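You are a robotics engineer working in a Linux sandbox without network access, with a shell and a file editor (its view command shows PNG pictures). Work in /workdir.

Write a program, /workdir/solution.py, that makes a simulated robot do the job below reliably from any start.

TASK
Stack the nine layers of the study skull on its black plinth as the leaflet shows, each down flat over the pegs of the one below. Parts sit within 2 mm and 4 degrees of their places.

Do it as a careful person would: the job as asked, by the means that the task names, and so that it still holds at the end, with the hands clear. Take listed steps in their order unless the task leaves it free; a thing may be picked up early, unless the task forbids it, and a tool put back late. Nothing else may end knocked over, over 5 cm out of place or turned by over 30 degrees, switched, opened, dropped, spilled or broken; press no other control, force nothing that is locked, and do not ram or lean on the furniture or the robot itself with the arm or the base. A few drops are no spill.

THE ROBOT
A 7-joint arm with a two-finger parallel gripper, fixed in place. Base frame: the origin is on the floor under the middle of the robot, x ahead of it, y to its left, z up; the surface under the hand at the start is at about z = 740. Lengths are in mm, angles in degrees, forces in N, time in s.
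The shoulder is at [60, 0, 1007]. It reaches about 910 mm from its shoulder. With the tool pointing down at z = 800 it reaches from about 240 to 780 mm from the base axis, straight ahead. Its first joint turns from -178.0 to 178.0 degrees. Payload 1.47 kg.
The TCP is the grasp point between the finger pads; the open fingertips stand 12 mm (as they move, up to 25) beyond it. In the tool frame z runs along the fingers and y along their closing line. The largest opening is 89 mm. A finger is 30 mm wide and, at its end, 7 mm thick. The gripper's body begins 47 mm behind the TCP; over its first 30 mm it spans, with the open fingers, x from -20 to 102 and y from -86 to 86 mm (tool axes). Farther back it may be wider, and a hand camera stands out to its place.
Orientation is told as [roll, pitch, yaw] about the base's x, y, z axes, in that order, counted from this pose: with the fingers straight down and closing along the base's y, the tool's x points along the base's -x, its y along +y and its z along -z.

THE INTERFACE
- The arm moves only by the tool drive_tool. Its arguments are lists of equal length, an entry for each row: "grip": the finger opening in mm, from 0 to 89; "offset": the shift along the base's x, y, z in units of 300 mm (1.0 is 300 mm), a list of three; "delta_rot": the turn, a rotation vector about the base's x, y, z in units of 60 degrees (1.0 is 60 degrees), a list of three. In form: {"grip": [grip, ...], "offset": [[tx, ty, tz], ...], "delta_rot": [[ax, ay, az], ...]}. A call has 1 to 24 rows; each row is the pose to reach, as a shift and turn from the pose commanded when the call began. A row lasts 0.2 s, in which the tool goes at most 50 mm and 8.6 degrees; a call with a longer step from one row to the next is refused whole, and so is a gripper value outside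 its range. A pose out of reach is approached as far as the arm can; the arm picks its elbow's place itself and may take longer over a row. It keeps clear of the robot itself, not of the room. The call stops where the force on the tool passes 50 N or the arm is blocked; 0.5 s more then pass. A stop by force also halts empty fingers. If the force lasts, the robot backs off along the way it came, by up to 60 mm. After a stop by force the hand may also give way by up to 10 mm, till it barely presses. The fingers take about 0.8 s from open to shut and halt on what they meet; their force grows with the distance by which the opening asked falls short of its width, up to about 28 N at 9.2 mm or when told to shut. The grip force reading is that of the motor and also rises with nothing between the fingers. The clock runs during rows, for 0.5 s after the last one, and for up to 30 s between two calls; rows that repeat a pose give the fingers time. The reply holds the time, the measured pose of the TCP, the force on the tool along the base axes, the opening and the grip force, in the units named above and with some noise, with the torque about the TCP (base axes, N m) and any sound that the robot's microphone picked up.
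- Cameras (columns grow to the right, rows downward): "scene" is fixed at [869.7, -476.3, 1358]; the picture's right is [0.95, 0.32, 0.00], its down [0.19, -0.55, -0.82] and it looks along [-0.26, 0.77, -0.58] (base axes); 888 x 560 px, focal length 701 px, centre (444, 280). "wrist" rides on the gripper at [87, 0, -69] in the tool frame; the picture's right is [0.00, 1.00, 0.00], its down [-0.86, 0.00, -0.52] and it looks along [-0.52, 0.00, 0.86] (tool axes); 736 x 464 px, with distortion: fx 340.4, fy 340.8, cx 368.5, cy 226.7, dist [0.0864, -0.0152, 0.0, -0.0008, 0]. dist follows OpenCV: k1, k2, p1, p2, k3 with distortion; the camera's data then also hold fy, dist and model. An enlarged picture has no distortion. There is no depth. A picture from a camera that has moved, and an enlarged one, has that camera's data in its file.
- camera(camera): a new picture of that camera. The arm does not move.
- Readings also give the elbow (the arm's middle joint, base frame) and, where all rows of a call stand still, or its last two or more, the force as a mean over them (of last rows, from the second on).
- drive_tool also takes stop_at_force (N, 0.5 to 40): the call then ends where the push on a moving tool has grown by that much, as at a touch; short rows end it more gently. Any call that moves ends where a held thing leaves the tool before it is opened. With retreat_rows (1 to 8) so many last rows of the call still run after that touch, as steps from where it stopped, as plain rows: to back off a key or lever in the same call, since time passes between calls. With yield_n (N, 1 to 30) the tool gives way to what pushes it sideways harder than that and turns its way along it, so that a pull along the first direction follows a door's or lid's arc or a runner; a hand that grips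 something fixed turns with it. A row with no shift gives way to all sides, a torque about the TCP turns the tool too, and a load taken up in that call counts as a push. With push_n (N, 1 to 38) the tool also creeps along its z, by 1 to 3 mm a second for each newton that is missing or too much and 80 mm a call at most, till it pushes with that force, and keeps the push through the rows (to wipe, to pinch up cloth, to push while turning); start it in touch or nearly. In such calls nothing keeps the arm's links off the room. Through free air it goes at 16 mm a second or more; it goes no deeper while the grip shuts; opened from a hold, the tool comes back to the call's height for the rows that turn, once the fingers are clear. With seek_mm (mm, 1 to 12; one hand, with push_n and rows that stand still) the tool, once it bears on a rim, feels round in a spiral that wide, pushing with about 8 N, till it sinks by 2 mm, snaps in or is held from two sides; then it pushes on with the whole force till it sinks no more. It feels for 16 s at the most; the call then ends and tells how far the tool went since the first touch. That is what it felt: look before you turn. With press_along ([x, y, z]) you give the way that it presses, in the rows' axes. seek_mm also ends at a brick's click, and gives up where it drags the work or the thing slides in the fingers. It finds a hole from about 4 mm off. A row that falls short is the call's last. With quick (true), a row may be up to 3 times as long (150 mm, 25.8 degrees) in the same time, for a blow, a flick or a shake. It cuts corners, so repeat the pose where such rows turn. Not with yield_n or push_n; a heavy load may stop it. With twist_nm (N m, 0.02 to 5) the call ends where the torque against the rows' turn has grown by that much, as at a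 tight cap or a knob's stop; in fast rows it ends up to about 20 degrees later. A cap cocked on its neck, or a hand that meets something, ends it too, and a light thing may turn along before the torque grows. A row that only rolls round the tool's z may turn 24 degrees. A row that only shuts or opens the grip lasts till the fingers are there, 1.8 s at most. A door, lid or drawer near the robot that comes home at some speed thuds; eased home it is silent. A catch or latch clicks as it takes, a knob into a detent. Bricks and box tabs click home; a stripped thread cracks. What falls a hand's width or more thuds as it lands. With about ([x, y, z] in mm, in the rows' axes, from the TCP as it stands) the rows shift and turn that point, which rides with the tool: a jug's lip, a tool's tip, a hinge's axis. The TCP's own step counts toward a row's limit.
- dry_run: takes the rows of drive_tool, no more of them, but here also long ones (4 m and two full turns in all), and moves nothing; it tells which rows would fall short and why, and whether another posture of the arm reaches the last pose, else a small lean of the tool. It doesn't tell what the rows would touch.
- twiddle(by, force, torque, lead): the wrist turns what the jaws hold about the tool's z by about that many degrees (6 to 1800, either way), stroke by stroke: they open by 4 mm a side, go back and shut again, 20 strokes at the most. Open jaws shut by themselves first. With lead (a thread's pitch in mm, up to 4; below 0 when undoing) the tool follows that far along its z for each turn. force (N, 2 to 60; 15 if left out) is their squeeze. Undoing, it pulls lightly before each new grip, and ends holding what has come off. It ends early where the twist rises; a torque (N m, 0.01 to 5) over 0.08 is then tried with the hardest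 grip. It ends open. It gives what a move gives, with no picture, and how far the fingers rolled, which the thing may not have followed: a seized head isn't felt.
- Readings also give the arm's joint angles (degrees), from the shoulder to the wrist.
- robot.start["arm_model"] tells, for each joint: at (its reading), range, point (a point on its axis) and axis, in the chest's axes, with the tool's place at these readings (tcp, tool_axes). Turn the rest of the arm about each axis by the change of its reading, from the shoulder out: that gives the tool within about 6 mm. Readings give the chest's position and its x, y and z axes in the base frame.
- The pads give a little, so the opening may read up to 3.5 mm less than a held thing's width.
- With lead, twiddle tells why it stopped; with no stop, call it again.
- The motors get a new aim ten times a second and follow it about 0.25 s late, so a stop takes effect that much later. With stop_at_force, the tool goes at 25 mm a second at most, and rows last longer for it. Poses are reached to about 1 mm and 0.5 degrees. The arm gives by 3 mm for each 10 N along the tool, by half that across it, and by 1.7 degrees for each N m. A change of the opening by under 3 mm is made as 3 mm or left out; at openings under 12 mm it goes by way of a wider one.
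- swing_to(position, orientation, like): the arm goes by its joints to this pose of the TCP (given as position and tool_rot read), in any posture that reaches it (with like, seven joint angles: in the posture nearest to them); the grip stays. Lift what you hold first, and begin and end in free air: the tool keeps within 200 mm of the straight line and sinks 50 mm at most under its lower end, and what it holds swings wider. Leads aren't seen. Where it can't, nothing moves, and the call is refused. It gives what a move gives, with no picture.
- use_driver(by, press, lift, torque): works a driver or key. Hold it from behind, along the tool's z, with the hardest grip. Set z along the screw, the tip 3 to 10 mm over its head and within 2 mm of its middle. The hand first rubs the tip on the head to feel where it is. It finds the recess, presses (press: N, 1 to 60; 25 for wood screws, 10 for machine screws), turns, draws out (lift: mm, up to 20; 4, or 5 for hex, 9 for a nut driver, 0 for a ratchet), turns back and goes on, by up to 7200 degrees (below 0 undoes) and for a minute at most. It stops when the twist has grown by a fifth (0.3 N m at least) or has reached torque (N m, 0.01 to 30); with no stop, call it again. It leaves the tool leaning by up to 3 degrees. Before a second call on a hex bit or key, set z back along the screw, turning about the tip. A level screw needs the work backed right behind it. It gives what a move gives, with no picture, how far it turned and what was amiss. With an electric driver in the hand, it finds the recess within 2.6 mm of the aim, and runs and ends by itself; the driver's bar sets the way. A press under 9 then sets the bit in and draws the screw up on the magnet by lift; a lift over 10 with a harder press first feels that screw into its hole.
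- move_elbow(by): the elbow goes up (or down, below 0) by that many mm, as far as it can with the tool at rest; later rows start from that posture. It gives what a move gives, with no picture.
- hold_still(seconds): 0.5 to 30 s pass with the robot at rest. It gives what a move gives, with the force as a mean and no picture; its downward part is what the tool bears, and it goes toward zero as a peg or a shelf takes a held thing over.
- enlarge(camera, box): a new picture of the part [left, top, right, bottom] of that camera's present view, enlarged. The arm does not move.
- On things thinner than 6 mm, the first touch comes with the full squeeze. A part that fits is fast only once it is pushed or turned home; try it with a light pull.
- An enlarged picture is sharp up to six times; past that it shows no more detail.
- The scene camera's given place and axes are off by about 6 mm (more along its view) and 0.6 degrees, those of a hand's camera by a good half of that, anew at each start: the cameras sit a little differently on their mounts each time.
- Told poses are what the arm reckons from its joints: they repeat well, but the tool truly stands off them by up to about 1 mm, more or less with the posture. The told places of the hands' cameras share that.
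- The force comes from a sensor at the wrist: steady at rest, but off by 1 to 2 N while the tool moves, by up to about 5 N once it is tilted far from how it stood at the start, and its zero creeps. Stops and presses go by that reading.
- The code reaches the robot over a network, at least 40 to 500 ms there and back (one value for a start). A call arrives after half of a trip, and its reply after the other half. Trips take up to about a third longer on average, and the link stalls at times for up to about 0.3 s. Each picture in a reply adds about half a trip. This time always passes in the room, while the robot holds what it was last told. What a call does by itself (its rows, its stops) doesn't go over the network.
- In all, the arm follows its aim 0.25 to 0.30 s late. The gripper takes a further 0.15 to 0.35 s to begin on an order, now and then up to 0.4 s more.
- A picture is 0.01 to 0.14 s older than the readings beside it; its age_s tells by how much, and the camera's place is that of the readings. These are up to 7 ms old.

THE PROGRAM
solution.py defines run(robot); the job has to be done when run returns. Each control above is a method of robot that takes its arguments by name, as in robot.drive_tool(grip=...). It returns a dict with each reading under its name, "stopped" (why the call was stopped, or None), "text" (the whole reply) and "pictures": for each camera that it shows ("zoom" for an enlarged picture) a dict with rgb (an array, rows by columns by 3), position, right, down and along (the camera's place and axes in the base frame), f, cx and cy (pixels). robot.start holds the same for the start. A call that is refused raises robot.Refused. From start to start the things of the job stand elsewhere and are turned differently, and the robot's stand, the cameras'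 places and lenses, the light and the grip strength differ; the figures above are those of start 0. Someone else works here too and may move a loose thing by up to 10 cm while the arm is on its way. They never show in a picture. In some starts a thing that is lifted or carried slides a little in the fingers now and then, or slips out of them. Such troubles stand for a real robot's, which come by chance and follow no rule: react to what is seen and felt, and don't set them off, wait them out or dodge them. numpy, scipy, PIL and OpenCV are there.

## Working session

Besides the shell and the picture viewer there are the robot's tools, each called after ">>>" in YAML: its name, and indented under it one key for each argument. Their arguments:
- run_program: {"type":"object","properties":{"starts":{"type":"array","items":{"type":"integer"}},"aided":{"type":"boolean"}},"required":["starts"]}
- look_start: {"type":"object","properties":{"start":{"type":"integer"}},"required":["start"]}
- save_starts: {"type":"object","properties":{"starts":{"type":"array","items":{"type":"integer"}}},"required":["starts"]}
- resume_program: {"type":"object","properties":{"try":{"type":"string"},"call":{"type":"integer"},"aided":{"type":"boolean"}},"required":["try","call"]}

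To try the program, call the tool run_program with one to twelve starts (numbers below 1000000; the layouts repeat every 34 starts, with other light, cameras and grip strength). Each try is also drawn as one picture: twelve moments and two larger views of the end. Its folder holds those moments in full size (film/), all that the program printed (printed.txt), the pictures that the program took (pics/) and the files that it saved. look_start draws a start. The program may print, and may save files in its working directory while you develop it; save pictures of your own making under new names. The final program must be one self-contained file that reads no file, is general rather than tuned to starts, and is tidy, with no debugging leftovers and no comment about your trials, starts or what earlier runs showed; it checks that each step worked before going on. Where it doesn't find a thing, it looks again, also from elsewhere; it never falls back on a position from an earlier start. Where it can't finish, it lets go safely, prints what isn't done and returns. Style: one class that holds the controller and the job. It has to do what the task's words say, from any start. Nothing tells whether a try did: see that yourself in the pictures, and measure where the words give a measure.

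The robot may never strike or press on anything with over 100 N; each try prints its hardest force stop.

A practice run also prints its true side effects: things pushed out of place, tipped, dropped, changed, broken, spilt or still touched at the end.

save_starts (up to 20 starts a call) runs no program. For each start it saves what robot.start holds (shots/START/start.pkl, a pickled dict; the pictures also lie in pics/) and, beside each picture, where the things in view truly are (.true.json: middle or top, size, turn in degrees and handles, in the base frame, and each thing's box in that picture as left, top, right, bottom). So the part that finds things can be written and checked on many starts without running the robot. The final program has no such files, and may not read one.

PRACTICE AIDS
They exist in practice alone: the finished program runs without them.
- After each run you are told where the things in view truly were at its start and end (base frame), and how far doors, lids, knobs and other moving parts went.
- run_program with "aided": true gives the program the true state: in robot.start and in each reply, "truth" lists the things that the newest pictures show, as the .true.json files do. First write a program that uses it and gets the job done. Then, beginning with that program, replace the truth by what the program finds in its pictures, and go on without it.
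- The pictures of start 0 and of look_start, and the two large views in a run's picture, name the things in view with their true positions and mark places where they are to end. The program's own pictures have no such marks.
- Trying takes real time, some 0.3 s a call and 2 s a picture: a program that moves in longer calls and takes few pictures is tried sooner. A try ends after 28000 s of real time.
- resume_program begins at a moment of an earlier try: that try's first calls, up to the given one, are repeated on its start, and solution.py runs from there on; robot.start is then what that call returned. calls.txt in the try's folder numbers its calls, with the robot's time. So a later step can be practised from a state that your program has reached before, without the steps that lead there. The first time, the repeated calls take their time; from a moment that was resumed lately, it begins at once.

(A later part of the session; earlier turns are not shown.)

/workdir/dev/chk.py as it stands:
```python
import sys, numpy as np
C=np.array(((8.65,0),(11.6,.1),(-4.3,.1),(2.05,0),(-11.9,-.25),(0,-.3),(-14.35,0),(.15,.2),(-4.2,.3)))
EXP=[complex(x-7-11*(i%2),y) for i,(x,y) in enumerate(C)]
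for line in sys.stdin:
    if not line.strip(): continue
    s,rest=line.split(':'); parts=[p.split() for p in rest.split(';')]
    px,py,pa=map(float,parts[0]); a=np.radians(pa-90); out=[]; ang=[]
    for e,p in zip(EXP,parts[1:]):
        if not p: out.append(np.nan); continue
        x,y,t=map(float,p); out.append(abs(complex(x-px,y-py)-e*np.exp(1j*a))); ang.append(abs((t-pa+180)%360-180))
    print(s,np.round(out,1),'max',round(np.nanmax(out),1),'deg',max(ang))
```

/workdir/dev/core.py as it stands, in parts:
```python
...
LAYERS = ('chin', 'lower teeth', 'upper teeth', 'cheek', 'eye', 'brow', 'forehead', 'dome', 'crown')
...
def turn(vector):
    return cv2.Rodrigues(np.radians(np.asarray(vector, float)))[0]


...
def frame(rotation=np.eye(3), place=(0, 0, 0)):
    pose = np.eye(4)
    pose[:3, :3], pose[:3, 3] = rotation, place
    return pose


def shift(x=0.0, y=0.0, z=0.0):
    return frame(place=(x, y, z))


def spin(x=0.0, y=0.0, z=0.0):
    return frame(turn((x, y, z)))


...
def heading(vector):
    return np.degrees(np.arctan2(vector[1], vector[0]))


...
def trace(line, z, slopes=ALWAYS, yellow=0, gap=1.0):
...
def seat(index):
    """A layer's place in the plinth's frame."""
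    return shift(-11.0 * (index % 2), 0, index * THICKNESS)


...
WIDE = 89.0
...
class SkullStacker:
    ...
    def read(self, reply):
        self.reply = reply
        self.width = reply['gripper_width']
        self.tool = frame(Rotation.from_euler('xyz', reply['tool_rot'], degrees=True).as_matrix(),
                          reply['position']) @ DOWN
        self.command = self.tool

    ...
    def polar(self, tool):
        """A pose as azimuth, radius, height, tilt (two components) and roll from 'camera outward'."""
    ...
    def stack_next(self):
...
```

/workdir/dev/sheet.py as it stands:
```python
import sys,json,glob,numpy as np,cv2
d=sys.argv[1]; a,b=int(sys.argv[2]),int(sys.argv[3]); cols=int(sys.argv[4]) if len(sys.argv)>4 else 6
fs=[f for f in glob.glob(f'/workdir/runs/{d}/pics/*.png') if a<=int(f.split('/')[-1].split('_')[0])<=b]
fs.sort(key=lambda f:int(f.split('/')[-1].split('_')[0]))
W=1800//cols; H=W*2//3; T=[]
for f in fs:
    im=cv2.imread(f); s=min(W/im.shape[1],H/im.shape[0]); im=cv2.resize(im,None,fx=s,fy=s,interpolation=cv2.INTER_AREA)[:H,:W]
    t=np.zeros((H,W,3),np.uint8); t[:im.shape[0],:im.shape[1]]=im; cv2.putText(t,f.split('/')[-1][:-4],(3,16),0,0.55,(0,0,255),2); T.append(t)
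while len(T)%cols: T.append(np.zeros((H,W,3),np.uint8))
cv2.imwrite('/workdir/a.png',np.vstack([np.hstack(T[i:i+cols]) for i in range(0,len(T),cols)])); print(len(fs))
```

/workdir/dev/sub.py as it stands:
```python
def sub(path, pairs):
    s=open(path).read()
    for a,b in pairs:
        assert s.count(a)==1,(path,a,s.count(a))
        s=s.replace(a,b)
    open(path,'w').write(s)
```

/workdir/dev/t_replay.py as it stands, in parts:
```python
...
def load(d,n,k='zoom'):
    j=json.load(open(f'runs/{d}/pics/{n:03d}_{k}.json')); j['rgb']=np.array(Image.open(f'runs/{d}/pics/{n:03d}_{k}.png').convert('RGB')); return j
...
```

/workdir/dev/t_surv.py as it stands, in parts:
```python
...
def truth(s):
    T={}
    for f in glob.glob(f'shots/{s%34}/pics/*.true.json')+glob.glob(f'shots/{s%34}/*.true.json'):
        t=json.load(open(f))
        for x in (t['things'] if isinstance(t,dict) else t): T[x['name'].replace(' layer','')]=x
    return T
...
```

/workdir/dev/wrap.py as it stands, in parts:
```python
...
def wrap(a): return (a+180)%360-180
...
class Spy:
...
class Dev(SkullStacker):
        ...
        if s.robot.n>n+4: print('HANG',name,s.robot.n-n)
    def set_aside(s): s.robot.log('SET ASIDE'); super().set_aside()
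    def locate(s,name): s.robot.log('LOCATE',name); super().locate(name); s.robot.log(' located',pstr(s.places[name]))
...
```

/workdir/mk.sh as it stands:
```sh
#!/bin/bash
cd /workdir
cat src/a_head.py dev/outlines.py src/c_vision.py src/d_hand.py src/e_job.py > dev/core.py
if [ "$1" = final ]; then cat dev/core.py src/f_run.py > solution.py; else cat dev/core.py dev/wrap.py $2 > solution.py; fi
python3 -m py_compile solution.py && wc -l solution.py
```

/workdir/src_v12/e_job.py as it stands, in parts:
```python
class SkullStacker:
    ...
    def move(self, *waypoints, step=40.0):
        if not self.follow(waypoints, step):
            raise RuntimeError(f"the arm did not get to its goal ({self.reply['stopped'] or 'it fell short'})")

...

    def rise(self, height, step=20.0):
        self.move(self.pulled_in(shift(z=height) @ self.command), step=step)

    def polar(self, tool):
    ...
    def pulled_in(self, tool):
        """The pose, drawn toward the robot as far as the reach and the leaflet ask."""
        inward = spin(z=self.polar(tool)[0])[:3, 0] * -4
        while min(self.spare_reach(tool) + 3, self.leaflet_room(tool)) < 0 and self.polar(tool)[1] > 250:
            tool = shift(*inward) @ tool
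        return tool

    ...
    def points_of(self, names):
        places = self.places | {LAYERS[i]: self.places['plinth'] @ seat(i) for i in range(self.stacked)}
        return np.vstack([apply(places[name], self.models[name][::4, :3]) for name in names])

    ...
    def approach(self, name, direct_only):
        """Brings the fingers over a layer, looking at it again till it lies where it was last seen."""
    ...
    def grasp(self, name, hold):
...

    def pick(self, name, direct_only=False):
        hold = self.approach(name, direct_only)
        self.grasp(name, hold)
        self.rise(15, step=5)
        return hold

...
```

```bash
cd /workdir && python3 - <<'E'
import sys; sys.path.insert(0,'dev')
from sub import sub
sub('src/e_job.py',[
('''    def rise(self, height, step=20.0):
        self.move(self.pulled_in(shift(z=height) @ self.command), step=step)
''','''    def rise(self, height, step=20.0, aside=(0, 0)):
        self.move(self.pulled_in(shift(*aside, height) @ self.command), step=step)
'''),
('''    def pick(self, name, direct_only=False):
        hold = self.approach(name, direct_only)
        self.grasp(name, hold)
        self.rise(15, step=5)
''','''    def way_out(self, name):
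        """The level shift that frees a layer from what of the stack overhangs it."""
        pose = self.places[name]
        stack = self.points_of(['plinth', *LAYERS[:self.stacked]])
        gaps = self.points_of([name])[:, None, :2] - stack[stack[:, 2] > pose[2, 3] + 20, :2]
        away = spin(z=heading((pose - self.places['plinth'])[:3, 3]))[:2, 0]
        for distance in range(0, 50, 2):
            if np.all(np.linalg.norm(gaps + distance * away, axis=-1) > 8):
                break
        return distance * away

    def pick(self, name, direct_only=False):
        hold = self.approach(name, direct_only)
        self.grasp(name, hold)
        self.rise(15, step=5, aside=self.way_out(name))
'''),
])
E
cat dev/x_crown.py; sed -n 195,216p runs/069_start308/calls.txt
```

```text
def run(robot):
    st=pickle.load(open('/workdir/shots/283/start.pkl','rb'))
    class R:
        start=st; Refused=robot.Refused
        def __getattr__(s,k): return getattr(robot,k)
    spy=Spy(R()); d=Dev(spy); spy.job=d; d.read(robot.start); d.opening=0
    rec=pickle.load(open('/workdir/runs/057_start283/rec.pkl','rb'))
    tr=open('/workdir/runs/057_start283/trace.txt').read().split('\n')
    get=lambda key:(lambda a:frame(turn(a[1]),a[0]))(eval([l for l in tr if l.startswith(key)][-1][len(key):].replace('][','],[')))
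    d.mount_error=get('MOUNT'); d.places['leaflet']=get('LEAFLET'); d.places['plinth']=rec[96]['found']; d.stacked=8
    for i in range(9): d.places[LAYERS[i]]=d.places['plinth']@seat(i)
    d.held=SimpleNamespace(name='crown',pose=inverse(rec[102]['tool'])@rec[102]['found'],width=14,opening=28)
    d.spots=[d.polar(shift(x,y,748))[:2] for x,y in ((365,-377),(581,5),(541,-373),(369,-19))]
    fault=[None]; ms=d.measure_stack
    def faulty():
        ms(); f=fault[0]; fault[0]=None
        if not f: return
        yaw,dx,dy,drop=f; spy.log('FAULT',f)
        d.held.pose=d.held.pose@shift(dx,dy)@spin(z=yaw)
        if drop:
            d.land(*(shift(z=h)@d.pegs@inverse(d.held.pose) for h in (30,drop)))
            spy.drive_tool(grip=[22.]*2,offset=[[0,0,0]]*2,delta_rot=[[0,0,0]]*2); d.opening=22; h=d.held; d.held=None; d.places['crown']=d.tool@h.pose; d.lost.add('crown'); d.grip(28); raise RuntimeError('dropped')
    d.measure_stack=faulty
    def state():
        spy.camera(camera='scene'); T=spy.truth; return [(T[n]['centre'],T[n]['yaw'],T[n]['tilt']) for n in ('dome','crown')]
    try:
        d.put_on(); d.confirm_seat('crown')
        for f in FAULTS:
            d.stacked=8; d.nudges['crown']=3; d.offs=[]; d.pegs=d.places['plinth']@seat(8); fault[0]=f
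            try: d.retake('crown'); d.rise(15,step=5); d.put_on()
            except RuntimeError as e: print(' first:',e,state()[1]); d.clear_hand()
            d.work(); print(f,state(),str(d.offs).replace(', ',','),d.reply['clock'])
            if d.stacked<9: break
    except Exception: traceback.print_exc()
    finally: pickle.dump(d.rec,open('rec.pkl','wb'))
FAULTS=[(6,0,0,0),(-6,0,0,0),(8,0,1,0),(-9,0,1.5,0),(4,0,0,0),(0,4,0,0),(8,0,2.5,9),(-8,0,2.5,9),(0,5,0,11),(0,0,4,30),(0,0,12,30)]
195 507.0 s drive_tool
196 508.6 s drive_tool
197 511.4 s drive_tool
198 513.2 s drive_tool
199 515.5 s drive_tool
200 518.9 s drive_tool
201 519.5 s enlarge
202 521.6 s drive_tool
203 525.7 s drive_tool
204 527.5 s drive_tool
205 529.8 s drive_tool
206 534.1 s drive_tool
207 535.7 s drive_tool
208 538.0 s drive_tool
209 540.5 s drive_tool
210 541.0 s enlarge
211 553.6 s drive_tool
212 554.1 s enlarge
213 556.2 s drive_tool
214 560.3 s drive_tool
215 562.2 s drive_tool
216 564.4 s drive_tool
```

```bash
cd /workdir && python3 - <<'E'
import sys; sys.path.insert(0,'dev')
from sub import sub
sub('dev/wrap.py',[("    def set_aside(s):","    def way_out(s,name):\n        w=super().way_out(name)\n        if w.any(): print('WAY OUT',name,w.round(1))\n        return w\n    def set_aside(s):")])
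E
./mk.sh
```

```text
1401 solution.py
```

>>> run_program:
  starts: [308]
  aided: true

```text
start 308: the program ran to its end; ended at 819 s after 324 calls; force stops 0; side effects: none; picture: runs/070_start308/film.png
truly, at the start (base frame, mm): skull plinth middle [585.0, 320.0, 751.0], turned -78.0 degrees; chin layer middle [603.0, 93.0, 757.0], turned -45.0 degrees; lower teeth layer middle [477.0, 465.0, 757.0], turned -45.0 degrees; upper teeth layer middle [835.0, 117.0, 757.0], turned 93.0 degrees; cheek layer middle [728.0, 217.0, 757.0], turned -45.0 degrees; eye layer middle [339.0, 318.0, 757.0], turned -124.0 degrees; brow layer middle [684.0, 7.0, 757.0], turned -45.0 degrees; forehead layer middle [456.0, 649.0, 754.0], turned -70.0 degrees; dome layer middle [195.0, 442.0, 755.0], turned 162.0 degrees; crown layer middle [277.0, 571.0, 754.0], turned -83.0 degrees; skull board middle [375.0, 445.0, 744.0], turned -45.0 degrees
truly, at the end (base frame, mm): skull plinth middle [585.0, 320.0, 751.0], turned -78.0 degrees; chin layer middle [583.0, 320.0, 765.0], turned -78.0 degrees; lower teeth layer middle [592.0, 321.0, 776.0], turned -78.0 degrees; upper teeth layer middle [597.0, 322.0, 787.0], turned -78.0 degrees; cheek layer middle [601.0, 323.0, 799.0], turned -78.0 degrees; eye layer middle [604.0, 323.0, 810.0], turned -79.0 degrees; brow layer middle [603.0, 323.0, 821.0], turned -79.0 degrees; forehead layer middle [606.0, 323.0, 832.0], turned -79.0 degrees; dome layer middle [603.0, 323.0, 842.0], turned -79.0 degrees; crown layer middle [596.0, 322.0, 860.0], turned -79.0 degrees; skull leaflet middle [756.0, 526.0, 873.0], turned -54.0 degrees; layer board middle [707.0, 113.0, 744.0], turned -45.0 degrees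; skull board middle [375.0, 445.0, 744.0], turned -45.0 degrees
Trouble: the upper teeth layer has slipped out of the fingers.
Trouble: the forehead layer has slipped out of the fingers.
All nine layers are stacked.
END err [(0.5,0,0),(0.8,0,0),(1.0,0,0),(0.5,0,0),(1.3,0,-1),(1.1,0,-1),(1.4,0,-1),(0.7,0,-1),(0.0,0,-1)]
real 999 calls 324 clock 817.7 offsets [[-0.4,0.2],[-0.1,-0.6],[0.1,0.0],[-0.0,-0.1],[0.6,0.4],[-0.4,0.2],[0.0,-1.1],'N',[-0.3,-0.1],[-0.2,0.9],'N',[0.0,-0.0],(-0.2,0.6),(0.0,0.7),[-0.1,0.7]]
```

>>> save_starts:
  starts: [308]

```text
shots/308: start.pkl, pics/000_scene.true.json, pics/000_wrist.true.json
```

```bash
cd /workdir && cat > dev/x_out.py <<'E'

def run(robot):
    st=pickle.load(open('/workdir/shots/308/start.pkl','rb'))
    class R:
        start=st; Refused=robot.Refused
        def __getattr__(s,k): return getattr(robot,k)
    spy=Spy(R()); d=Dev(spy); spy.job=d; d.read(robot.start); d.opening=WIDE
    rec=pickle.load(open('/workdir/runs/070_start308/rec.pkl','rb'))
    tr=open('/workdir/runs/070_start308/trace.txt').read().split('\n')
    get=lambda key:(lambda a:frame(turn(a[1]),a[0]))(eval([l for l in tr if l.startswith(key)][-1][len(key):].replace('][','],[')))
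    d.mount_error=get('MOUNT'); d.places['leaflet']=get('LEAFLET'); d.stacked=6
    d.places['plinth']=[r for r in rec if r['who']=='state' and r['name']=='brow'][-1]['plinth']
    for i in range(6): d.places[LAYERS[i]]=d.places['plinth']@seat(i)
    for n in ('dome','crown'): d.places[n]=[r for r in rec if r['who']=='sight' and r['name']==n][0]['found']
    d.places['forehead']=d.places['plinth']@shift(0,115,100); d.lost.add('forehead')
    d.spots=[d.polar(shift(x,y,748))[:2] for x,y in ((603,93),(477,465),(728,217),(339,318),(684,7))]
    try: d.stack_next(); spy.camera(camera='scene'); print([(n,t['centre'],t['yaw'],t['tilt']) for n,t in spy.truth.items()])
    except Exception: traceback.print_exc()
    finally: pickle.dump(d.rec,open('rec.pkl','wb'))
E
./mk.sh dev dev/x_out.py
```

```text
1420 solution.py
```

>>> resume_program:
  try: "069_start308"
  call: 209
  aided: true

```text
start 308: the program ran to its end; ended at 604 s after 25 calls; force stops 0; side effects: none; picture: runs/072_start308/film.png
truly, at the start (base frame, mm): skull plinth middle [585.0, 320.0, 751.0], turned -78.0 degrees; chin layer middle [603.0, 93.0, 757.0], turned -45.0 degrees; lower teeth layer middle [477.0, 465.0, 757.0], turned -45.0 degrees; upper teeth layer middle [835.0, 117.0, 757.0], turned 93.0 degrees; cheek layer middle [728.0, 217.0, 757.0], turned -45.0 degrees; eye layer middle [339.0, 318.0, 757.0], turned -124.0 degrees; brow layer middle [684.0, 7.0, 757.0], turned -45.0 degrees; forehead layer middle [456.0, 649.0, 754.0], turned -70.0 degrees; dome layer middle [195.0, 442.0, 755.0], turned 162.0 degrees; crown layer middle [277.0, 571.0, 754.0], turned -83.0 degrees; skull board middle [375.0, 445.0, 744.0], turned -45.0 degrees
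truly, at the end (base frame, mm): skull plinth middle [585.0, 320.0, 751.0], turned -78.0 degrees; chin layer middle [584.0, 320.0, 765.0], turned -78.0 degrees; lower teeth layer middle [592.0, 321.0, 776.0], turned -78.0 degrees; upper teeth layer middle [596.0, 322.0, 787.0], turned -78.0 degrees; cheek layer middle [601.0, 323.0, 799.0], turned -78.0 degrees; eye layer middle [604.0, 324.0, 810.0], turned -78.0 degrees; brow layer middle [603.0, 324.0, 821.0], turned -79.0 degrees; forehead layer middle [606.0, 324.0, 832.0], turned -78.0 degrees; dome layer middle [195.0, 442.0, 755.0], turned 162.0 degrees; crown layer middle [277.0, 571.0, 754.0], turned -83.0 degrees; skull leaflet middle [756.0, 526.0, 873.0], turned -54.0 degrees; layer board middle [707.0, 113.0, 744.0], turned -45.0 degrees; skull board middle [375.0, 445.0, 744.0], turned -45.0 degrees
WAY OUT forehead [ -7.2 -18.7]
[('plinth', [585.0, 320.0, 751.0], -78.0, 0), ('chin', [584.0, 320.0, 765.0], -78.0, 0), ('lower teeth', [592.0, 321.0, 776.0], -78.0, 0), ('upper teeth', [596.0, 322.0, 787.0], -78.0, 0), ('cheek', [601.0, 323.0, 799.0], -78.0, 0), ('eye', [604.0, 324.0, 810.0], -78.0, 0), ('brow', [603.0, 324.0, 821.0], -79.0, 0), ('forehead', [606.0, 324.0, 832.0], -78.0, 0), ('dome', [195.0, 442.0, 755.0], 162.0, 10), ('crown', [277.0, 571.0, 754.0], -83.0, 0)]
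```

```bash
cd /workdir && ./mk.sh final; awk 'length>120' solution.py; cp solution.py final_v7.py; cp -r src src_v13; tail -5 solution.py; grep -nE "open\(|pickle|truth|print\(" solution.py
```

```text
1313 solution.py
            print('All nine layers are stacked.')


def run(robot):
    SkullStacker(robot).work()
1271:            print(f'The {name} layer lies on its pegs, but could not be brought close enough to its place.')
1302:                print(f'Trouble: {trouble}.')
1307:            print('Giving up. Not stacked: ' + ', '.join(LAYERS[self.stacked:]) + '.')
1309:            print('All nine layers are stacked.')
```

>>> run_program:
  starts: [310,311,312,313,314,315,316,317,318,319,320,321]

```text
start 310: the program ran to its end; ended at 572 s after 244 calls; force stops 0; side effects: none; picture: runs/073_start310/film.png
truly, at the start (base frame, mm): skull plinth middle [519.0, 188.0, 751.0], turned -86.0 degrees; chin layer middle [603.0, 22.0, 757.0], turned -45.0 degrees; lower teeth layer middle [468.0, 398.0, 757.0], turned -45.0 degrees; upper teeth layer middle [808.0, 60.0, 757.0], turned -45.0 degrees; cheek layer middle [728.0, 146.0, 757.0], turned -45.0 degrees; eye layer middle [322.0, 312.0, 757.0], turned 72.0 degrees; brow layer middle [701.0, -55.0, 757.0], turned 119.0 degrees; forehead layer middle [413.0, 532.0, 757.0], turned -105.0 degrees; dome layer middle [193.0, 399.0, 754.0], turned 64.0 degrees; crown layer middle [262.0, 474.0, 759.0], turned -49.0 degrees; skull board middle [365.0, 380.0, 744.0], turned -45.0 degrees; yellow t-shirt middle [211.0, 683.0, 775.0], its own corners (two of the hem, then the upper outer ends) [[151.0, 707.0, 741.0], [220.0, 705.0, 741.0], [275.0, 601.0, 742.0], [200.0, 637.0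, 741.0]], the middle of its top edge [207.0, 657.0, 817.0], 17% lying open
truly, at the end (base frame, mm): skull plinth middle [519.0, 188.0, 751.0], turned -86.0 degrees; chin layer middle [517.0, 188.0, 765.0], turned -85.0 degrees; lower teeth layer middle [525.0, 188.0, 776.0], turned -85.0 degrees; upper teeth layer middle [530.0, 189.0, 787.0], turned -85.0 degrees; cheek layer middle [535.0, 190.0, 799.0], turned -86.0 degrees; eye layer middle [538.0, 190.0, 810.0], turned -86.0 degrees; brow layer middle [537.0, 190.0, 821.0], turned -87.0 degrees; forehead layer middle [540.0, 189.0, 832.0], turned -87.0 degrees; dome layer middle [537.0, 189.0, 842.0], turned -87.0 degrees; crown layer middle [530.0, 189.0, 860.0], turned -87.0 degrees; layer board middle [707.0, 42.0, 744.0], turned -45.0 degrees; skull board middle [365.0, 380.0, 744.0], turned -45.0 degrees
All nine layers are stacked.

start 311: the program ran to its end; ended at 649 s after 288 calls; force stops 0; side effects: none; picture: runs/073_start311/film.png
truly, at the start (base frame, mm): skull plinth middle [632.0, 298.0, 751.0], turned 105.0 degrees; chin layer middle [638.0, 57.0, 757.0], turned -45.0 degrees; lower teeth layer middle [507.0, 433.0, 757.0], turned -48.0 degrees; upper teeth layer middle [893.0, 111.0, 757.0], turned -91.0 degrees; cheek layer middle [763.0, 182.0, 757.0], turned -45.0 degrees; eye layer middle [381.0, 301.0, 757.0], turned 142.0 degrees; brow layer middle [779.0, -16.0, 757.0], turned 97.0 degrees; forehead layer middle [481.0, 592.0, 757.0], turned -1.0 degrees; dome layer middle [310.0, 541.0, 753.0], turned -119.0 degrees; crown layer middle [338.0, 413.0, 762.0], turned 60.0 degrees; skull board middle [404.0, 420.0, 744.0], turned -48.0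 degrees; yellow t-shirt middle [246.0, 718.0, 775.0], its own corners (two of the hem, then the upper outer ends) [[186.0, 743.0, 741.0], [255.0, 740.0, 741.0], [311.0, 637.0, 742.0], [235.0, 673.0, 741.0]], the middle of its top edge [242.0, 692.0, 817.0], 17% lying open
truly, at the end (base frame, mm): skull plinth middle [631.0, 298.0, 751.0], turned 105.0 degrees; chin layer middle [632.0, 298.0, 765.0], turned 105.0 degrees; lower teeth layer middle [625.0, 296.0, 776.0], turned 105.0 degrees; upper teeth layer middle [620.0, 295.0, 787.0], turned 105.0 degrees; cheek layer middle [615.0, 294.0, 799.0], turned 105.0 degrees; eye layer middle [613.0, 293.0, 810.0], turned 105.0 degrees; brow layer middle [614.0, 293.0, 821.0], turned 105.0 degrees; forehead layer middle [610.0, 293.0, 832.0], turned 105.0 degrees; dome layer middle [614.0, 293.0, 842.0], turned 105.0 degrees; crown layer middle [620.0, 295.0, 860.0], turned 105.0 degrees; skull leaflet middle [795.0, 470.0, 873.0], turned -47.0 degrees; skull board middle [404.0, 420.0, 744.0], turned -48.0 degrees; layer board middle [742.0, 78.0, 744.0], turned -45.0 degrees
Trouble: the brow layer has slipped out of the fingers.
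All nine layers are stacked.

start 312: the program ran to its end; ended at 495 s after 193 calls; force stops 0; side effects: none; picture: runs/073_start312/film.png
truly, at the start (base frame, mm): skull plinth middle [469.0, -123.0, 751.0], turned -93.0 degrees; chin layer middle [392.0, -261.0, 757.0], turned -90.0 degrees; lower teeth layer middle [585.0, 82.0, 757.0], turned 149.0 degrees; upper teeth layer middle [592.0, -402.0, 757.0], turned 2.0 degrees; cheek layer middle [568.0, -261.0, 757.0], turned -90.0 degrees; eye layer middle [393.0, 67.0, 757.0], turned -65.0 degrees; brow layer middle [388.0, -379.0, 757.0], turned -90.0 degrees; forehead layer middle [593.0, 265.0, 757.0], turned 108.0 degrees; dome layer middle [352.0, 213.0, 756.0], turned -88.0 degrees; crown layer middle [356.0, 307.0, 754.0], turned 130.0 degrees; skull board middle [475.0, 157.0, 744.0], turned -88.0 degrees
truly, at the end (base frame, mm): skull plinth middle [469.0, -123.0, 751.0], turned -93.0 degrees; chin layer middle [392.0, -261.0, 757.0], turned -90.0 degrees; lower teeth layer middle [585.0, 82.0, 757.0], turned 149.0 degrees; upper teeth layer middle [592.0, -402.0, 757.0], turned 2.0 degrees; cheek layer middle [568.0, -261.0, 757.0], turned -90.0 degrees; eye layer middle [393.0, 67.0, 757.0], turned -65.0 degrees; brow layer middle [388.0, -379.0, 757.0], turned -90.0 degrees; forehead layer middle [593.0, 265.0, 757.0], turned 108.0 degrees; dome layer middle [352.0, 213.0, 756.0], turned -88.0 degrees; crown layer middle [356.0, 307.0, 754.0], turned 130.0 degrees
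Trouble: not found: crown.
Trouble: not found: crown.
Trouble: not found: crown.
Trouble: not found: crown.
Trouble: not found: crown.
Trouble: not found: crown.
Trouble: not found: crown.
Trouble: not found: crown.
Trouble: not found: crown.
Trouble: not found: crown.
Giving up. Not stacked: chin, lower teeth, upper teeth, cheek, eye, brow, forehead, dome, crown.

start 313: the program ran to its end; ended at 643 s after 302 calls; force stops 0; side effects: none; picture: runs/073_start313/film.png
truly, at the start (base frame, mm): skull plinth middle [500.0, -203.0, 751.0], turned -103.0 degrees; chin layer middle [387.0, -369.0, 757.0], turned -89.0 degrees; lower teeth layer middle [587.0, -32.0, 757.0], turned -144.0 degrees; upper teeth layer middle [593.0, -512.0, 757.0], turned 145.0 degrees; cheek layer middle [563.0, -367.0, 757.0], turned -89.0 degrees; eye layer middle [362.0, -26.0, 757.0], turned 151.0 degrees; brow layer middle [384.0, -487.0, 757.0], turned -89.0 degrees; forehead layer middle [581.0, 186.0, 755.0], turned -78.0 degrees; dome layer middle [333.0, 107.0, 756.0], turned -90.0 degrees; crown layer middle [362.0, 210.0, 754.0], turned -130.0 degrees; layer board middle [476.0, -427.0, 744.0], turned -89.0 degrees
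truly, at the end (base frame, mm): skull plinth middle [500.0, -203.0, 751.0], turned -103.0 degrees; chin layer middle [499.0, -203.0, 765.0], turned -103.0 degrees; lower teeth layer middle [506.0, -205.0, 776.0], turned -103.0 degrees; upper teeth layer middle [511.0, -206.0, 787.0], turned -103.0 degrees; cheek layer middle [515.0, -208.0, 799.0], turned -103.0 degrees; eye layer middle [518.0, -208.0, 810.0], turned -103.0 degrees; brow layer middle [517.0, -207.0, 821.0], turned -103.0 degrees; forehead layer middle [520.0, -209.0, 832.0], turned -103.0 degrees; dome layer middle [517.0, -208.0, 842.0], turned -103.0 degrees; crown layer middle [510.0, -206.0, 860.0], turned -103.0 degrees; skull leaflet middle [790.0, -163.0, 873.0], turned -87.0 degrees; layer board middle [476.0, -427.0, 744.0], turned -89.0 degrees; skull board middle [455.0, 48.0, 744.0], turned -90.0 degrees
Trouble: the fingers did not get hold of the eye layer.
Trouble: the eye layer has slipped out of the fingers.
Trouble: the brow layer has slipped out of the fingers.
Trouble: the brow layer has slipped out of the fingers.
All nine layers are stacked.

start 314: the program ran to its end; ended at 679 s after 289 calls; force stops 0; side effects: none; picture: runs/073_start314/film.png
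truly, at the start (base frame, mm): skull plinth middle [512.0, -102.0, 751.0], turned -74.0 degrees; chin layer middle [365.0, -265.0, 757.0], turned -91.0 degrees; lower teeth layer middle [513.0, 81.0, 757.0], turned 100.0 degrees; upper teeth layer middle [535.0, -387.0, 757.0], turned -91.0 degrees; cheek layer middle [541.0, -269.0, 757.0], turned -91.0 degrees; eye layer middle [311.0, 88.0, 757.0], turned 24.0 degrees; brow layer middle [339.0, -380.0, 757.0], turned 77.0 degrees; forehead layer middle [629.0, 230.0, 754.0], turned -20.0 degrees; dome layer middle [303.0, 236.0, 756.0], turned -93.0 degrees; crown layer middle [400.0, 266.0, 762.0], turned 74.0 degrees; layer board middle [452.0, -326.0, 744.0], turned -91.0 degrees
truly, at the end (base frame, mm): skull plinth middle [512.0, -102.0, 751.0], turned -74.0 degrees; chin layer middle [511.0, -102.0, 765.0], turned -74.0 degrees; lower teeth layer middle [518.0, -99.0, 776.0], turned -74.0 degrees; upper teeth layer middle [523.0, -98.0, 787.0], turned -74.0 degrees; cheek layer middle [528.0, -97.0, 799.0], turned -74.0 degrees; eye layer middle [530.0, -96.0, 810.0], turned -74.0 degrees; brow layer middle [530.0, -96.0, 821.0], turned -74.0 degrees; forehead layer middle [533.0, -96.0, 832.0], turned -74.0 degrees; dome layer middle [530.0, -97.0, 842.0], turned -74.0 degrees; crown layer middle [523.0, -99.0, 860.0], turned -74.0 degrees; skull leaflet middle [786.0, -84.0, 873.0], turned -88.0 degrees; layer board middle [452.0, -326.0, 744.0], turned -91.0 degrees; skull board middle [421.0, 169.0, 744.0], turned -93.0 degrees
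Trouble: the eye layer has slipped out of the fingers.
Trouble: the forehead layer has slipped out of the fingers.
Trouble: the crown layer has slipped out of the fingers.
All nine layers are stacked.

start 315: the program ran to its end; ended at 518 s after 250 calls; force stops 0; side effects: none; picture: runs/073_start315/film.png
truly, at the start (base frame, mm): skull plinth middle [480.0, -231.0, 751.0], turned 169.0 degrees; chin layer middle [392.0, -411.0, 757.0], turned -90.0 degrees; lower teeth layer middle [610.0, -69.0, 757.0], turned -80.0 degrees; upper teeth layer middle [548.0, -561.0, 757.0], turned -160.0 degrees; cheek layer middle [568.0, -411.0, 757.0], turned -90.0 degrees; eye layer middle [392.0, -59.0, 757.0], turned -90.0 degrees; brow layer middle [383.0, -548.0, 757.0], turned 129.0 degrees; forehead layer middle [613.0, 118.0, 757.0], turned 134.0 degrees; dome layer middle [358.0, 59.0, 756.0], turned -90.0 degrees; crown layer middle [489.0, 151.0, 754.0], turned -68.0 degrees; layer board middle [480.0, -470.0, 744.0], turned -90.0 degrees
truly, at the end (base frame, mm): skull plinth middle [480.0, -231.0, 751.0], turned 169.0 degrees; chin layer middle [480.0, -230.0, 765.0], turned 169.0 degrees; lower teeth layer middle [479.0, -237.0, 776.0], turned 169.0 degrees; upper teeth layer middle [478.0, -242.0, 787.0], turned 170.0 degrees; cheek layer middle [477.0, -247.0, 799.0], turned 169.0 degrees; eye layer middle [477.0, -250.0, 810.0], turned 169.0 degrees; brow layer middle [477.0, -249.0, 821.0], turned 169.0 degrees; forehead layer middle [476.0, -252.0, 832.0], turned 169.0 degrees; dome layer middle [476.0, -249.0, 842.0], turned 169.0 degrees; crown layer middle [478.0, -242.0, 860.0], turned 169.0 degrees; skull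 board middle [480.0, 0.0, 744.0], turned -90.0 degrees; layer board middle [480.0, -470.0, 744.0], turned -90.0 degrees; skull leaflet middle [807.0, -144.0, 873.0], turned -91.0 degrees
All nine layers are stacked.

start 316: the program ran to its end; ended at 610 s after 256 calls; force stops 0; side effects: none; picture: runs/073_start316/film.png
truly, at the start (base frame, mm): skull plinth middle [576.0, -91.0, 751.0], turned 117.0 degrees; chin layer middle [396.0, -264.0, 757.0], turned -93.0 degrees; lower teeth layer middle [625.0, 78.0, 757.0], turned -89.0 degrees; upper teeth layer middle [565.0, -408.0, 757.0], turned 60.0 degrees; cheek layer middle [572.0, -273.0, 757.0], turned -93.0 degrees; eye layer middle [387.0, 84.0, 757.0], turned 68.0 degrees; brow layer middle [392.0, -405.0, 757.0], turned -83.0 degrees; forehead layer middle [594.0, 246.0, 757.0], turned 103.0 degrees; dome layer middle [351.0, 288.0, 754.0], turned -8.0 degrees; crown layer middle [475.0, 257.0, 762.0], turned -93.0 degrees; skull board middle [480.0, 150.0, 744.0], turned -90.0 degrees; yellow t-shirt middle [582.0, 484.0, 775.0], its own corners (two of the hem, then the upper outer ends) [[557.0, 544.0, 741.0], [604.0, 493.0, 741.0], [570.0, 381.0, 742.0], [542.0, 460.0, 741.0]], the middle of its top edge [561.0, 469.0, 817.0], 17% lying open
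truly, at the end (base frame, mm): skull plinth middle [576.0, -91.0, 751.0], turned 117.0 degrees; upper teeth layer middle [565.0, -96.0, 787.0], turned 117.0 degrees; cheek layer middle [562.0, -98.0, 799.0], turned 117.0 degrees; eye layer middle [559.0, -99.0, 810.0], turned 117.0 degrees; brow layer middle [560.0, -99.0, 821.0], turned 116.0 degrees; forehead layer middle [556.0, -100.0, 832.0], turned 116.0 degrees; dome layer middle [560.0, -99.0, 842.0], turned 116.0 degrees; crown layer middle [565.0, -96.0, 860.0], turned 116.0 degrees; skull leaflet middle [828.0, -106.0, 873.0], turned -84.0 degrees; layer board middle [481.0, -328.0, 744.0], turned -93.0 degrees; skull board middle [480.0, 150.0, 744.0], turned -90.0 degrees
All nine layers are stacked.

start 317: the program ran to its end; ended at 559 s after 242 calls; force stops 0; side effects: none; picture: runs/073_start317/film.png
truly, at the start (base frame, mm): skull plinth middle [446.0, -168.0, 751.0], turned -89.0 degrees; chin layer middle [365.0, -377.0, 757.0], turned -88.0 degrees; lower teeth layer middle [581.0, 5.0, 757.0], turned 89.0 degrees; upper teeth layer middle [542.0, -511.0, 757.0], turned -49.0 degrees; cheek layer middle [541.0, -373.0, 757.0], turned -88.0 degrees; eye layer middle [369.0, -19.0, 757.0], turned 43.0 degrees; brow layer middle [334.0, -492.0, 757.0], turned 85.0 degrees; forehead layer middle [550.0, 193.0, 754.0], turned -115.0 degrees; dome layer middle [308.0, 109.0, 756.0], turned -90.0 degrees; crown layer middle [359.0, 210.0, 754.0], turned -135.0 degrees; skull board middle [430.0, 50.0, 744.0], turned -90.0 degrees; skull leaflet middle [794.0, -199.0, 873.0], turned -93.0 degrees; layer board middle [454.0, -434.0, 744.0], turned -88.0 degrees
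truly, at the end (base frame, mm): skull plinth middle [446.0, -168.0, 751.0], turned -89.0 degrees; chin layer middle [444.0, -169.0, 765.0], turned -89.0 degrees; lower teeth layer middle [452.0, -168.0, 776.0], turned -89.0 degrees; upper teeth layer middle [457.0, -168.0, 787.0], turned -89.0 degrees; cheek layer middle [462.0, -168.0, 799.0], turned -90.0 degrees; eye layer middle [465.0, -168.0, 810.0], turned -90.0 degrees; brow layer middle [464.0, -168.0, 821.0], turned -90.0 degrees; forehead layer middle [467.0, -168.0, 832.0], turned -90.0 degrees; dome layer middle [463.0, -168.0, 842.0], turned -90.0 degrees; crown layer middle [457.0, -168.0, 860.0], turned -90.0 degrees; skull board middle [430.0, 50.0, 744.0], turned -90.0 degrees; layer board middle [454.0, -434.0, 744.0], turned -88.0 degrees; skull leaflet middle [794.0, -199.0, 873.0], turned -93.0 degrees
All nine layers are stacked.

start 318: the program ran to its end; ended at 521 s after 228 calls; force stops 0; side effects: none; picture: runs/073_start318/film.png
truly, at the start (base frame, mm): skull plinth middle [361.0, -228.0, 751.0], turned -86.0 degrees; chin layer middle [379.0, -405.0, 757.0], turned -92.0 degrees; lower teeth layer middle [558.0, -84.0, 757.0], turned -31.0 degrees; upper teeth layer middle [584.0, -544.0, 757.0], turned 179.0 degrees; cheek layer middle [555.0, -412.0, 757.0], turned -92.0 degrees; eye layer middle [418.0, -24.0, 757.0], turned -5.0 degrees; brow layer middle [371.0, -523.0, 757.0], turned -92.0 degrees; forehead layer middle [606.0, 129.0, 754.0], turned -93.0 degrees; dome layer middle [308.0, 59.0, 756.0], turned -90.0 degrees; crown layer middle [415.0, 164.0, 754.0], turned -71.0 degrees; layer board middle [465.0, -467.0, 744.0], turned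 -92.0 degrees
truly, at the end (base frame, mm): skull plinth middle [362.0, -228.0, 751.0], turned -86.0 degrees; chin layer middle [360.0, -228.0, 765.0], turned -86.0 degrees; lower teeth layer middle [368.0, -227.0, 776.0], turned -85.0 degrees; upper teeth layer middle [373.0, -227.0, 787.0], turned -85.0 degrees; cheek layer middle [378.0, -227.0, 799.0], turned -85.0 degrees; eye layer middle [381.0, -226.0, 810.0], turned -85.0 degrees; brow layer middle [380.0, -226.0, 821.0], turned -85.0 degrees; forehead layer middle [383.0, -226.0, 832.0], turned -85.0 degrees; dome layer middle [379.0, -227.0, 842.0], turned -85.0 degrees; crown layer middle [373.0, -227.0, 860.0], turned -85.0 degrees; skull board middle [430.0, 0.0, 744.0], turned -90.0 degrees; layer board middle [465.0, -467.0, 744.0], turned -92.0 degrees
All nine layers are stacked.

start 319: the program ran to its end; ended at 527 s after 235 calls; force stops 0; side effects: none; picture: runs/073_start319/film.png
truly, at the start (base frame, mm): skull plinth middle [511.0, 245.0, 751.0], turned 155.0 degrees; chin layer middle [619.0, 109.0, 757.0], turned -50.0 degrees; lower teeth layer middle [466.0, 474.0, 757.0], turned -45.0 degrees; upper teeth layer middle [826.0, 130.0, 757.0], turned -50.0 degrees; cheek layer middle [753.0, 223.0, 757.0], turned -50.0 degrees; eye layer middle [331.0, 329.0, 757.0], turned -10.0 degrees; brow layer middle [697.0, -3.0, 757.0], turned 8.0 degrees; forehead layer middle [415.0, 628.0, 757.0], turned -82.0 degrees; dome layer middle [191.0, 442.0, 756.0], turned -86.0 degrees; crown layer middle [254.0, 541.0, 759.0], turned -18.0 degrees; skull board middle [364.0, 454.0, 744.0], turned -45.0 degrees; yellow t-shirt middle [211.0, 754.0, 775.0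], its own corners (two of the hem, then the upper outer ends) [[151.0, 778.0, 741.0], [220.0, 776.0, 741.0], [275.0, 672.0, 742.0], [200.0, 708.0, 741.0]], the middle of its top edge [207.0, 728.0, 817.0], 17% lying open
truly, at the end (base frame, mm): skull plinth middle [511.0, 245.0, 751.0], turned 155.0 degrees; upper teeth layer middle [506.0, 234.0, 787.0], turned 155.0 degrees; cheek layer middle [504.0, 230.0, 799.0], turned 155.0 degrees; eye layer middle [503.0, 227.0, 810.0], turned 155.0 degrees; brow layer middle [504.0, 228.0, 821.0], turned 155.0 degrees; forehead layer middle [502.0, 226.0, 832.0], turned 155.0 degrees; dome layer middle [504.0, 229.0, 842.0], turned 155.0 degrees; crown layer middle [507.0, 235.0, 860.0], turned 155.0 degrees; layer board middle [724.0, 121.0, 744.0], turned -50.0 degrees; skull board middle [364.0, 454.0, 744.0], turned -45.0 degrees
All nine layers are stacked.

start 320: the program ran to its end; ended at 552 s after 264 calls; force stops 0; side effects: none; picture: runs/073_start320/film.png
truly, at the start (base frame, mm): skull plinth middle [505.0, -185.0, 751.0], turned -90.0 degrees; chin layer middle [392.0, -361.0, 757.0], turned -90.0 degrees; lower teeth layer middle [627.0, -26.0, 757.0], turned -145.0 degrees; upper teeth layer middle [564.0, -479.0, 757.0], turned -90.0 degrees; cheek layer middle [604.0, -346.0, 757.0], turned 8.0 degrees; eye layer middle [428.0, -31.0, 757.0], turned -89.0 degrees; brow layer middle [383.0, -484.0, 757.0], turned 17.0 degrees; forehead layer middle [714.0, 217.0, 749.0], turned 179.0 degrees; dome layer middle [432.0, 186.0, 753.0], turned -74.0 degrees; crown layer middle [379.0, 80.0, 762.0], turned 31.0 degrees; skull board middle [489.0, 43.0, 744.0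], turned -86.0 degrees; yellow t-shirt middle [582.0, 384.0, 775.0], its own corners (two of the hem, then the upper outer ends) [[557.0, 444.0, 741.0], [604.0, 393.0, 741.0], [570.0, 281.0, 742.0], [542.0, 360.0, 741.0]], the middle of its top edge [561.0, 369.0, 817.0], 17% lying open
truly, at the end (base frame, mm): skull plinth middle [505.0, -185.0, 751.0], turned -90.0 degrees; chin layer middle [504.0, -185.0, 765.0], turned -90.0 degrees; lower teeth layer middle [512.0, -185.0, 776.0], turned -90.0 degrees; upper teeth layer middle [516.0, -185.0, 787.0], turned -90.0 degrees; cheek layer middle [521.0, -185.0, 799.0], turned -90.0 degrees; eye layer middle [524.0, -185.0, 810.0], turned -90.0 degrees; brow layer middle [523.0, -185.0, 821.0], turned -90.0 degrees; forehead layer middle [526.0, -185.0, 832.0], turned -90.0 degrees; dome layer middle [523.0, -185.0, 842.0], turned -90.0 degrees; crown layer middle [516.0, -185.0, 860.0], turned -90.0 degrees; skull board middle [489.0, 43.0, 744.0], turned -86.0 degrees; skull leaflet middle [822.0, -138.0, 873.0], turned -91.0 degrees; layer board middle [480.0, -420.0, 744.0], turned -90.0 degrees
All nine layers are stacked.

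start 321: the program ran to its end; ended at 542 s after 253 calls; force stops 0; side effects: none; picture: runs/073_start321/film.png
truly, at the start (base frame, mm): skull plinth middle [483.0, 351.0, 751.0], turned 133.0 degrees; chin layer middle [590.0, 139.0, 757.0], turned -43.0 degrees; lower teeth layer middle [437.0, 516.0, 757.0], turned -42.0 degrees; upper teeth layer middle [837.0, 178.0, 757.0], turned 155.0 degrees; cheek layer middle [710.0, 268.0, 757.0], turned -43.0 degrees; eye layer middle [156.0, 522.0, 753.0], turned -40.0 degrees; brow layer middle [673.0, 56.0, 757.0], turned -43.0 degrees; forehead layer middle [383.0, 628.0, 757.0], turned 142.0 degrees; dome layer middle [342.0, 409.0, 756.0], turned -131.0 degrees; crown layer middle [258.0, 481.0, 762.0], turned 143.0 degrees; skull board middle [336.0, 491.0, 744.0], turned -42.0 degrees
truly, at the end (base frame, mm): skull plinth middle [483.0, 352.0, 751.0], turned 133.0 degrees; chin layer middle [484.0, 353.0, 765.0], turned 133.0 degrees; lower teeth layer middle [478.0, 348.0, 776.0], turned 133.0 degrees; upper teeth layer middle [475.0, 345.0, 787.0], turned 134.0 degrees; cheek layer middle [472.0, 342.0, 799.0], turned 134.0 degrees; eye layer middle [470.0, 339.0, 810.0], turned 134.0 degrees; brow layer middle [470.0, 340.0, 821.0], turned 134.0 degrees; forehead layer middle [467.0, 338.0, 832.0], turned 133.0 degrees; dome layer middle [470.0, 340.0, 842.0], turned 133.0 degrees; crown layer middle [475.0, 345.0, 860.0], turned 133.0 degrees; skull board middle [329.0, 480.0, 744.0], turned -41.0 degrees; skull leaflet middle [727.0, 593.0, 873.0], turned -36.0 degrees; layer board middle [693.0, 163.0, 744.0], turned -43.0 degrees
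All nine layers are stacked.
```

```bash
cd /workdir && python3 dev/chk.py <<'E'
310: 519 188 -86;517 188 -85;525 188 -85;530 189 -85;535 190 -86;538 190 -86;537 190 -87;540 189 -87;537 189 -87;530 189 -87
311: 631 298 105;632 298 105;625 296 105;620 295 105;615 294 105;613 293 105;614 293 105;610 293 105;614 293 105;620 295 105
313: 500 -203 -103;499 -203 -103;506 -205 -103;511 -206 -103;515 -208 -103;518 -208 -103;517 -207 -103;520 -209 -103;517 -208 -103;510 -206 -103
314: 512 -102 -74;511 -102 -74;518 -99 -74;523 -98 -74;528 -97 -74;530 -96 -74;530 -96 -74;533 -96 -74;530 -97 -74;523 -99 -74
315: 480 -231 169;480 -230 169;479 -237 169;478 -242 170;477 -247 169;477 -250 169;477 -249 169;476 -252 169;476 -249 169;478 -242 169
316: 576 -91 117;;;565 -96 117;562 -98 117;559 -99 117;560 -99 116;556 -100 116;560 -99 116;565 -96 116
317: 446 -168 -89;444 -169 -89;452 -168 -89;457 -168 -89;462 -168 -90;465 -168 -90;464 -168 -90;467 -168 -90;463 -168 -90;457 -168 -90
318: 362 -228 -86;360 -228 -86;368 -227 -85;373 -227 -85;378 -227 -85;381 -226 -85;380 -226 -85;383 -226 -85;379 -227 -85;373 -227 -85
319: 511 245 155;;;506 234 155;504 230 155;503 227 155;504 228 155;502 226 155;504 229 155;507 235 155
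320: 505 -185 -90;504 -185 -90;512 -185 -90;516 -185 -90;521 -185 -90;524 -185 -90;523 -185 -90;526 -185 -90;523 -185 -90;516 -185 -90
321: 483 352 133;484 353 133;478 348 133;475 345 134;472 342 134;470 339 134;470 340 134;467 338 133;470 340 133;475 345 133
E
python3 dev/sheet.py 073_start312 1 24 3
```

```text
310 [0.4 0.5 0.4 0.9 0.5 0.4 0.6 0.2 0.6] max 0.9 deg 1.0
311 [0.7 0.5 0.2 0.6 0.2 0.3 0.6 0.6 0.4] max 0.7 deg 0.0
313 [0.7 0.5 0.4 1.5 1.1 0.7 1.4 0.9 0.9] max 1.5 deg 0.0
314 [0.7 1.3 1.  0.9 0.6 1.1 0.5 0.8 0.3] max 1.3 deg 0.0
315 [0.7 0.4 0.3 0.3 0.5 0.3 0.1 0.7 0.4] max 0.7 deg 1.0
316 [nan nan 0.9 0.3 0.8 0.4 1.2 0.1 0.9] max 1.2 deg 1.0
317 [1.  0.4 0.3 0.3 0.6 0.6 0.5 0.9 0.2] max 1.0 deg 1.0
318 [0.4 0.8 0.4 0.1 0.5 0.4 0.6 0.8 0.6] max 0.8 deg 1.0
319 [nan nan 0.8 0.6 0.8 0.7 0.4 0.7 1. ] max 1.0 deg 0.0
320 [0.7 0.6 0.3 0.1 0.3 0.3 0.4 0.2 0.4] max 0.7 deg 0.0
321 [0.2 0.4 0.7 1.1 0.7 0.5 0.7 0.2 0.6] max 1.1 deg 1.0
7
```

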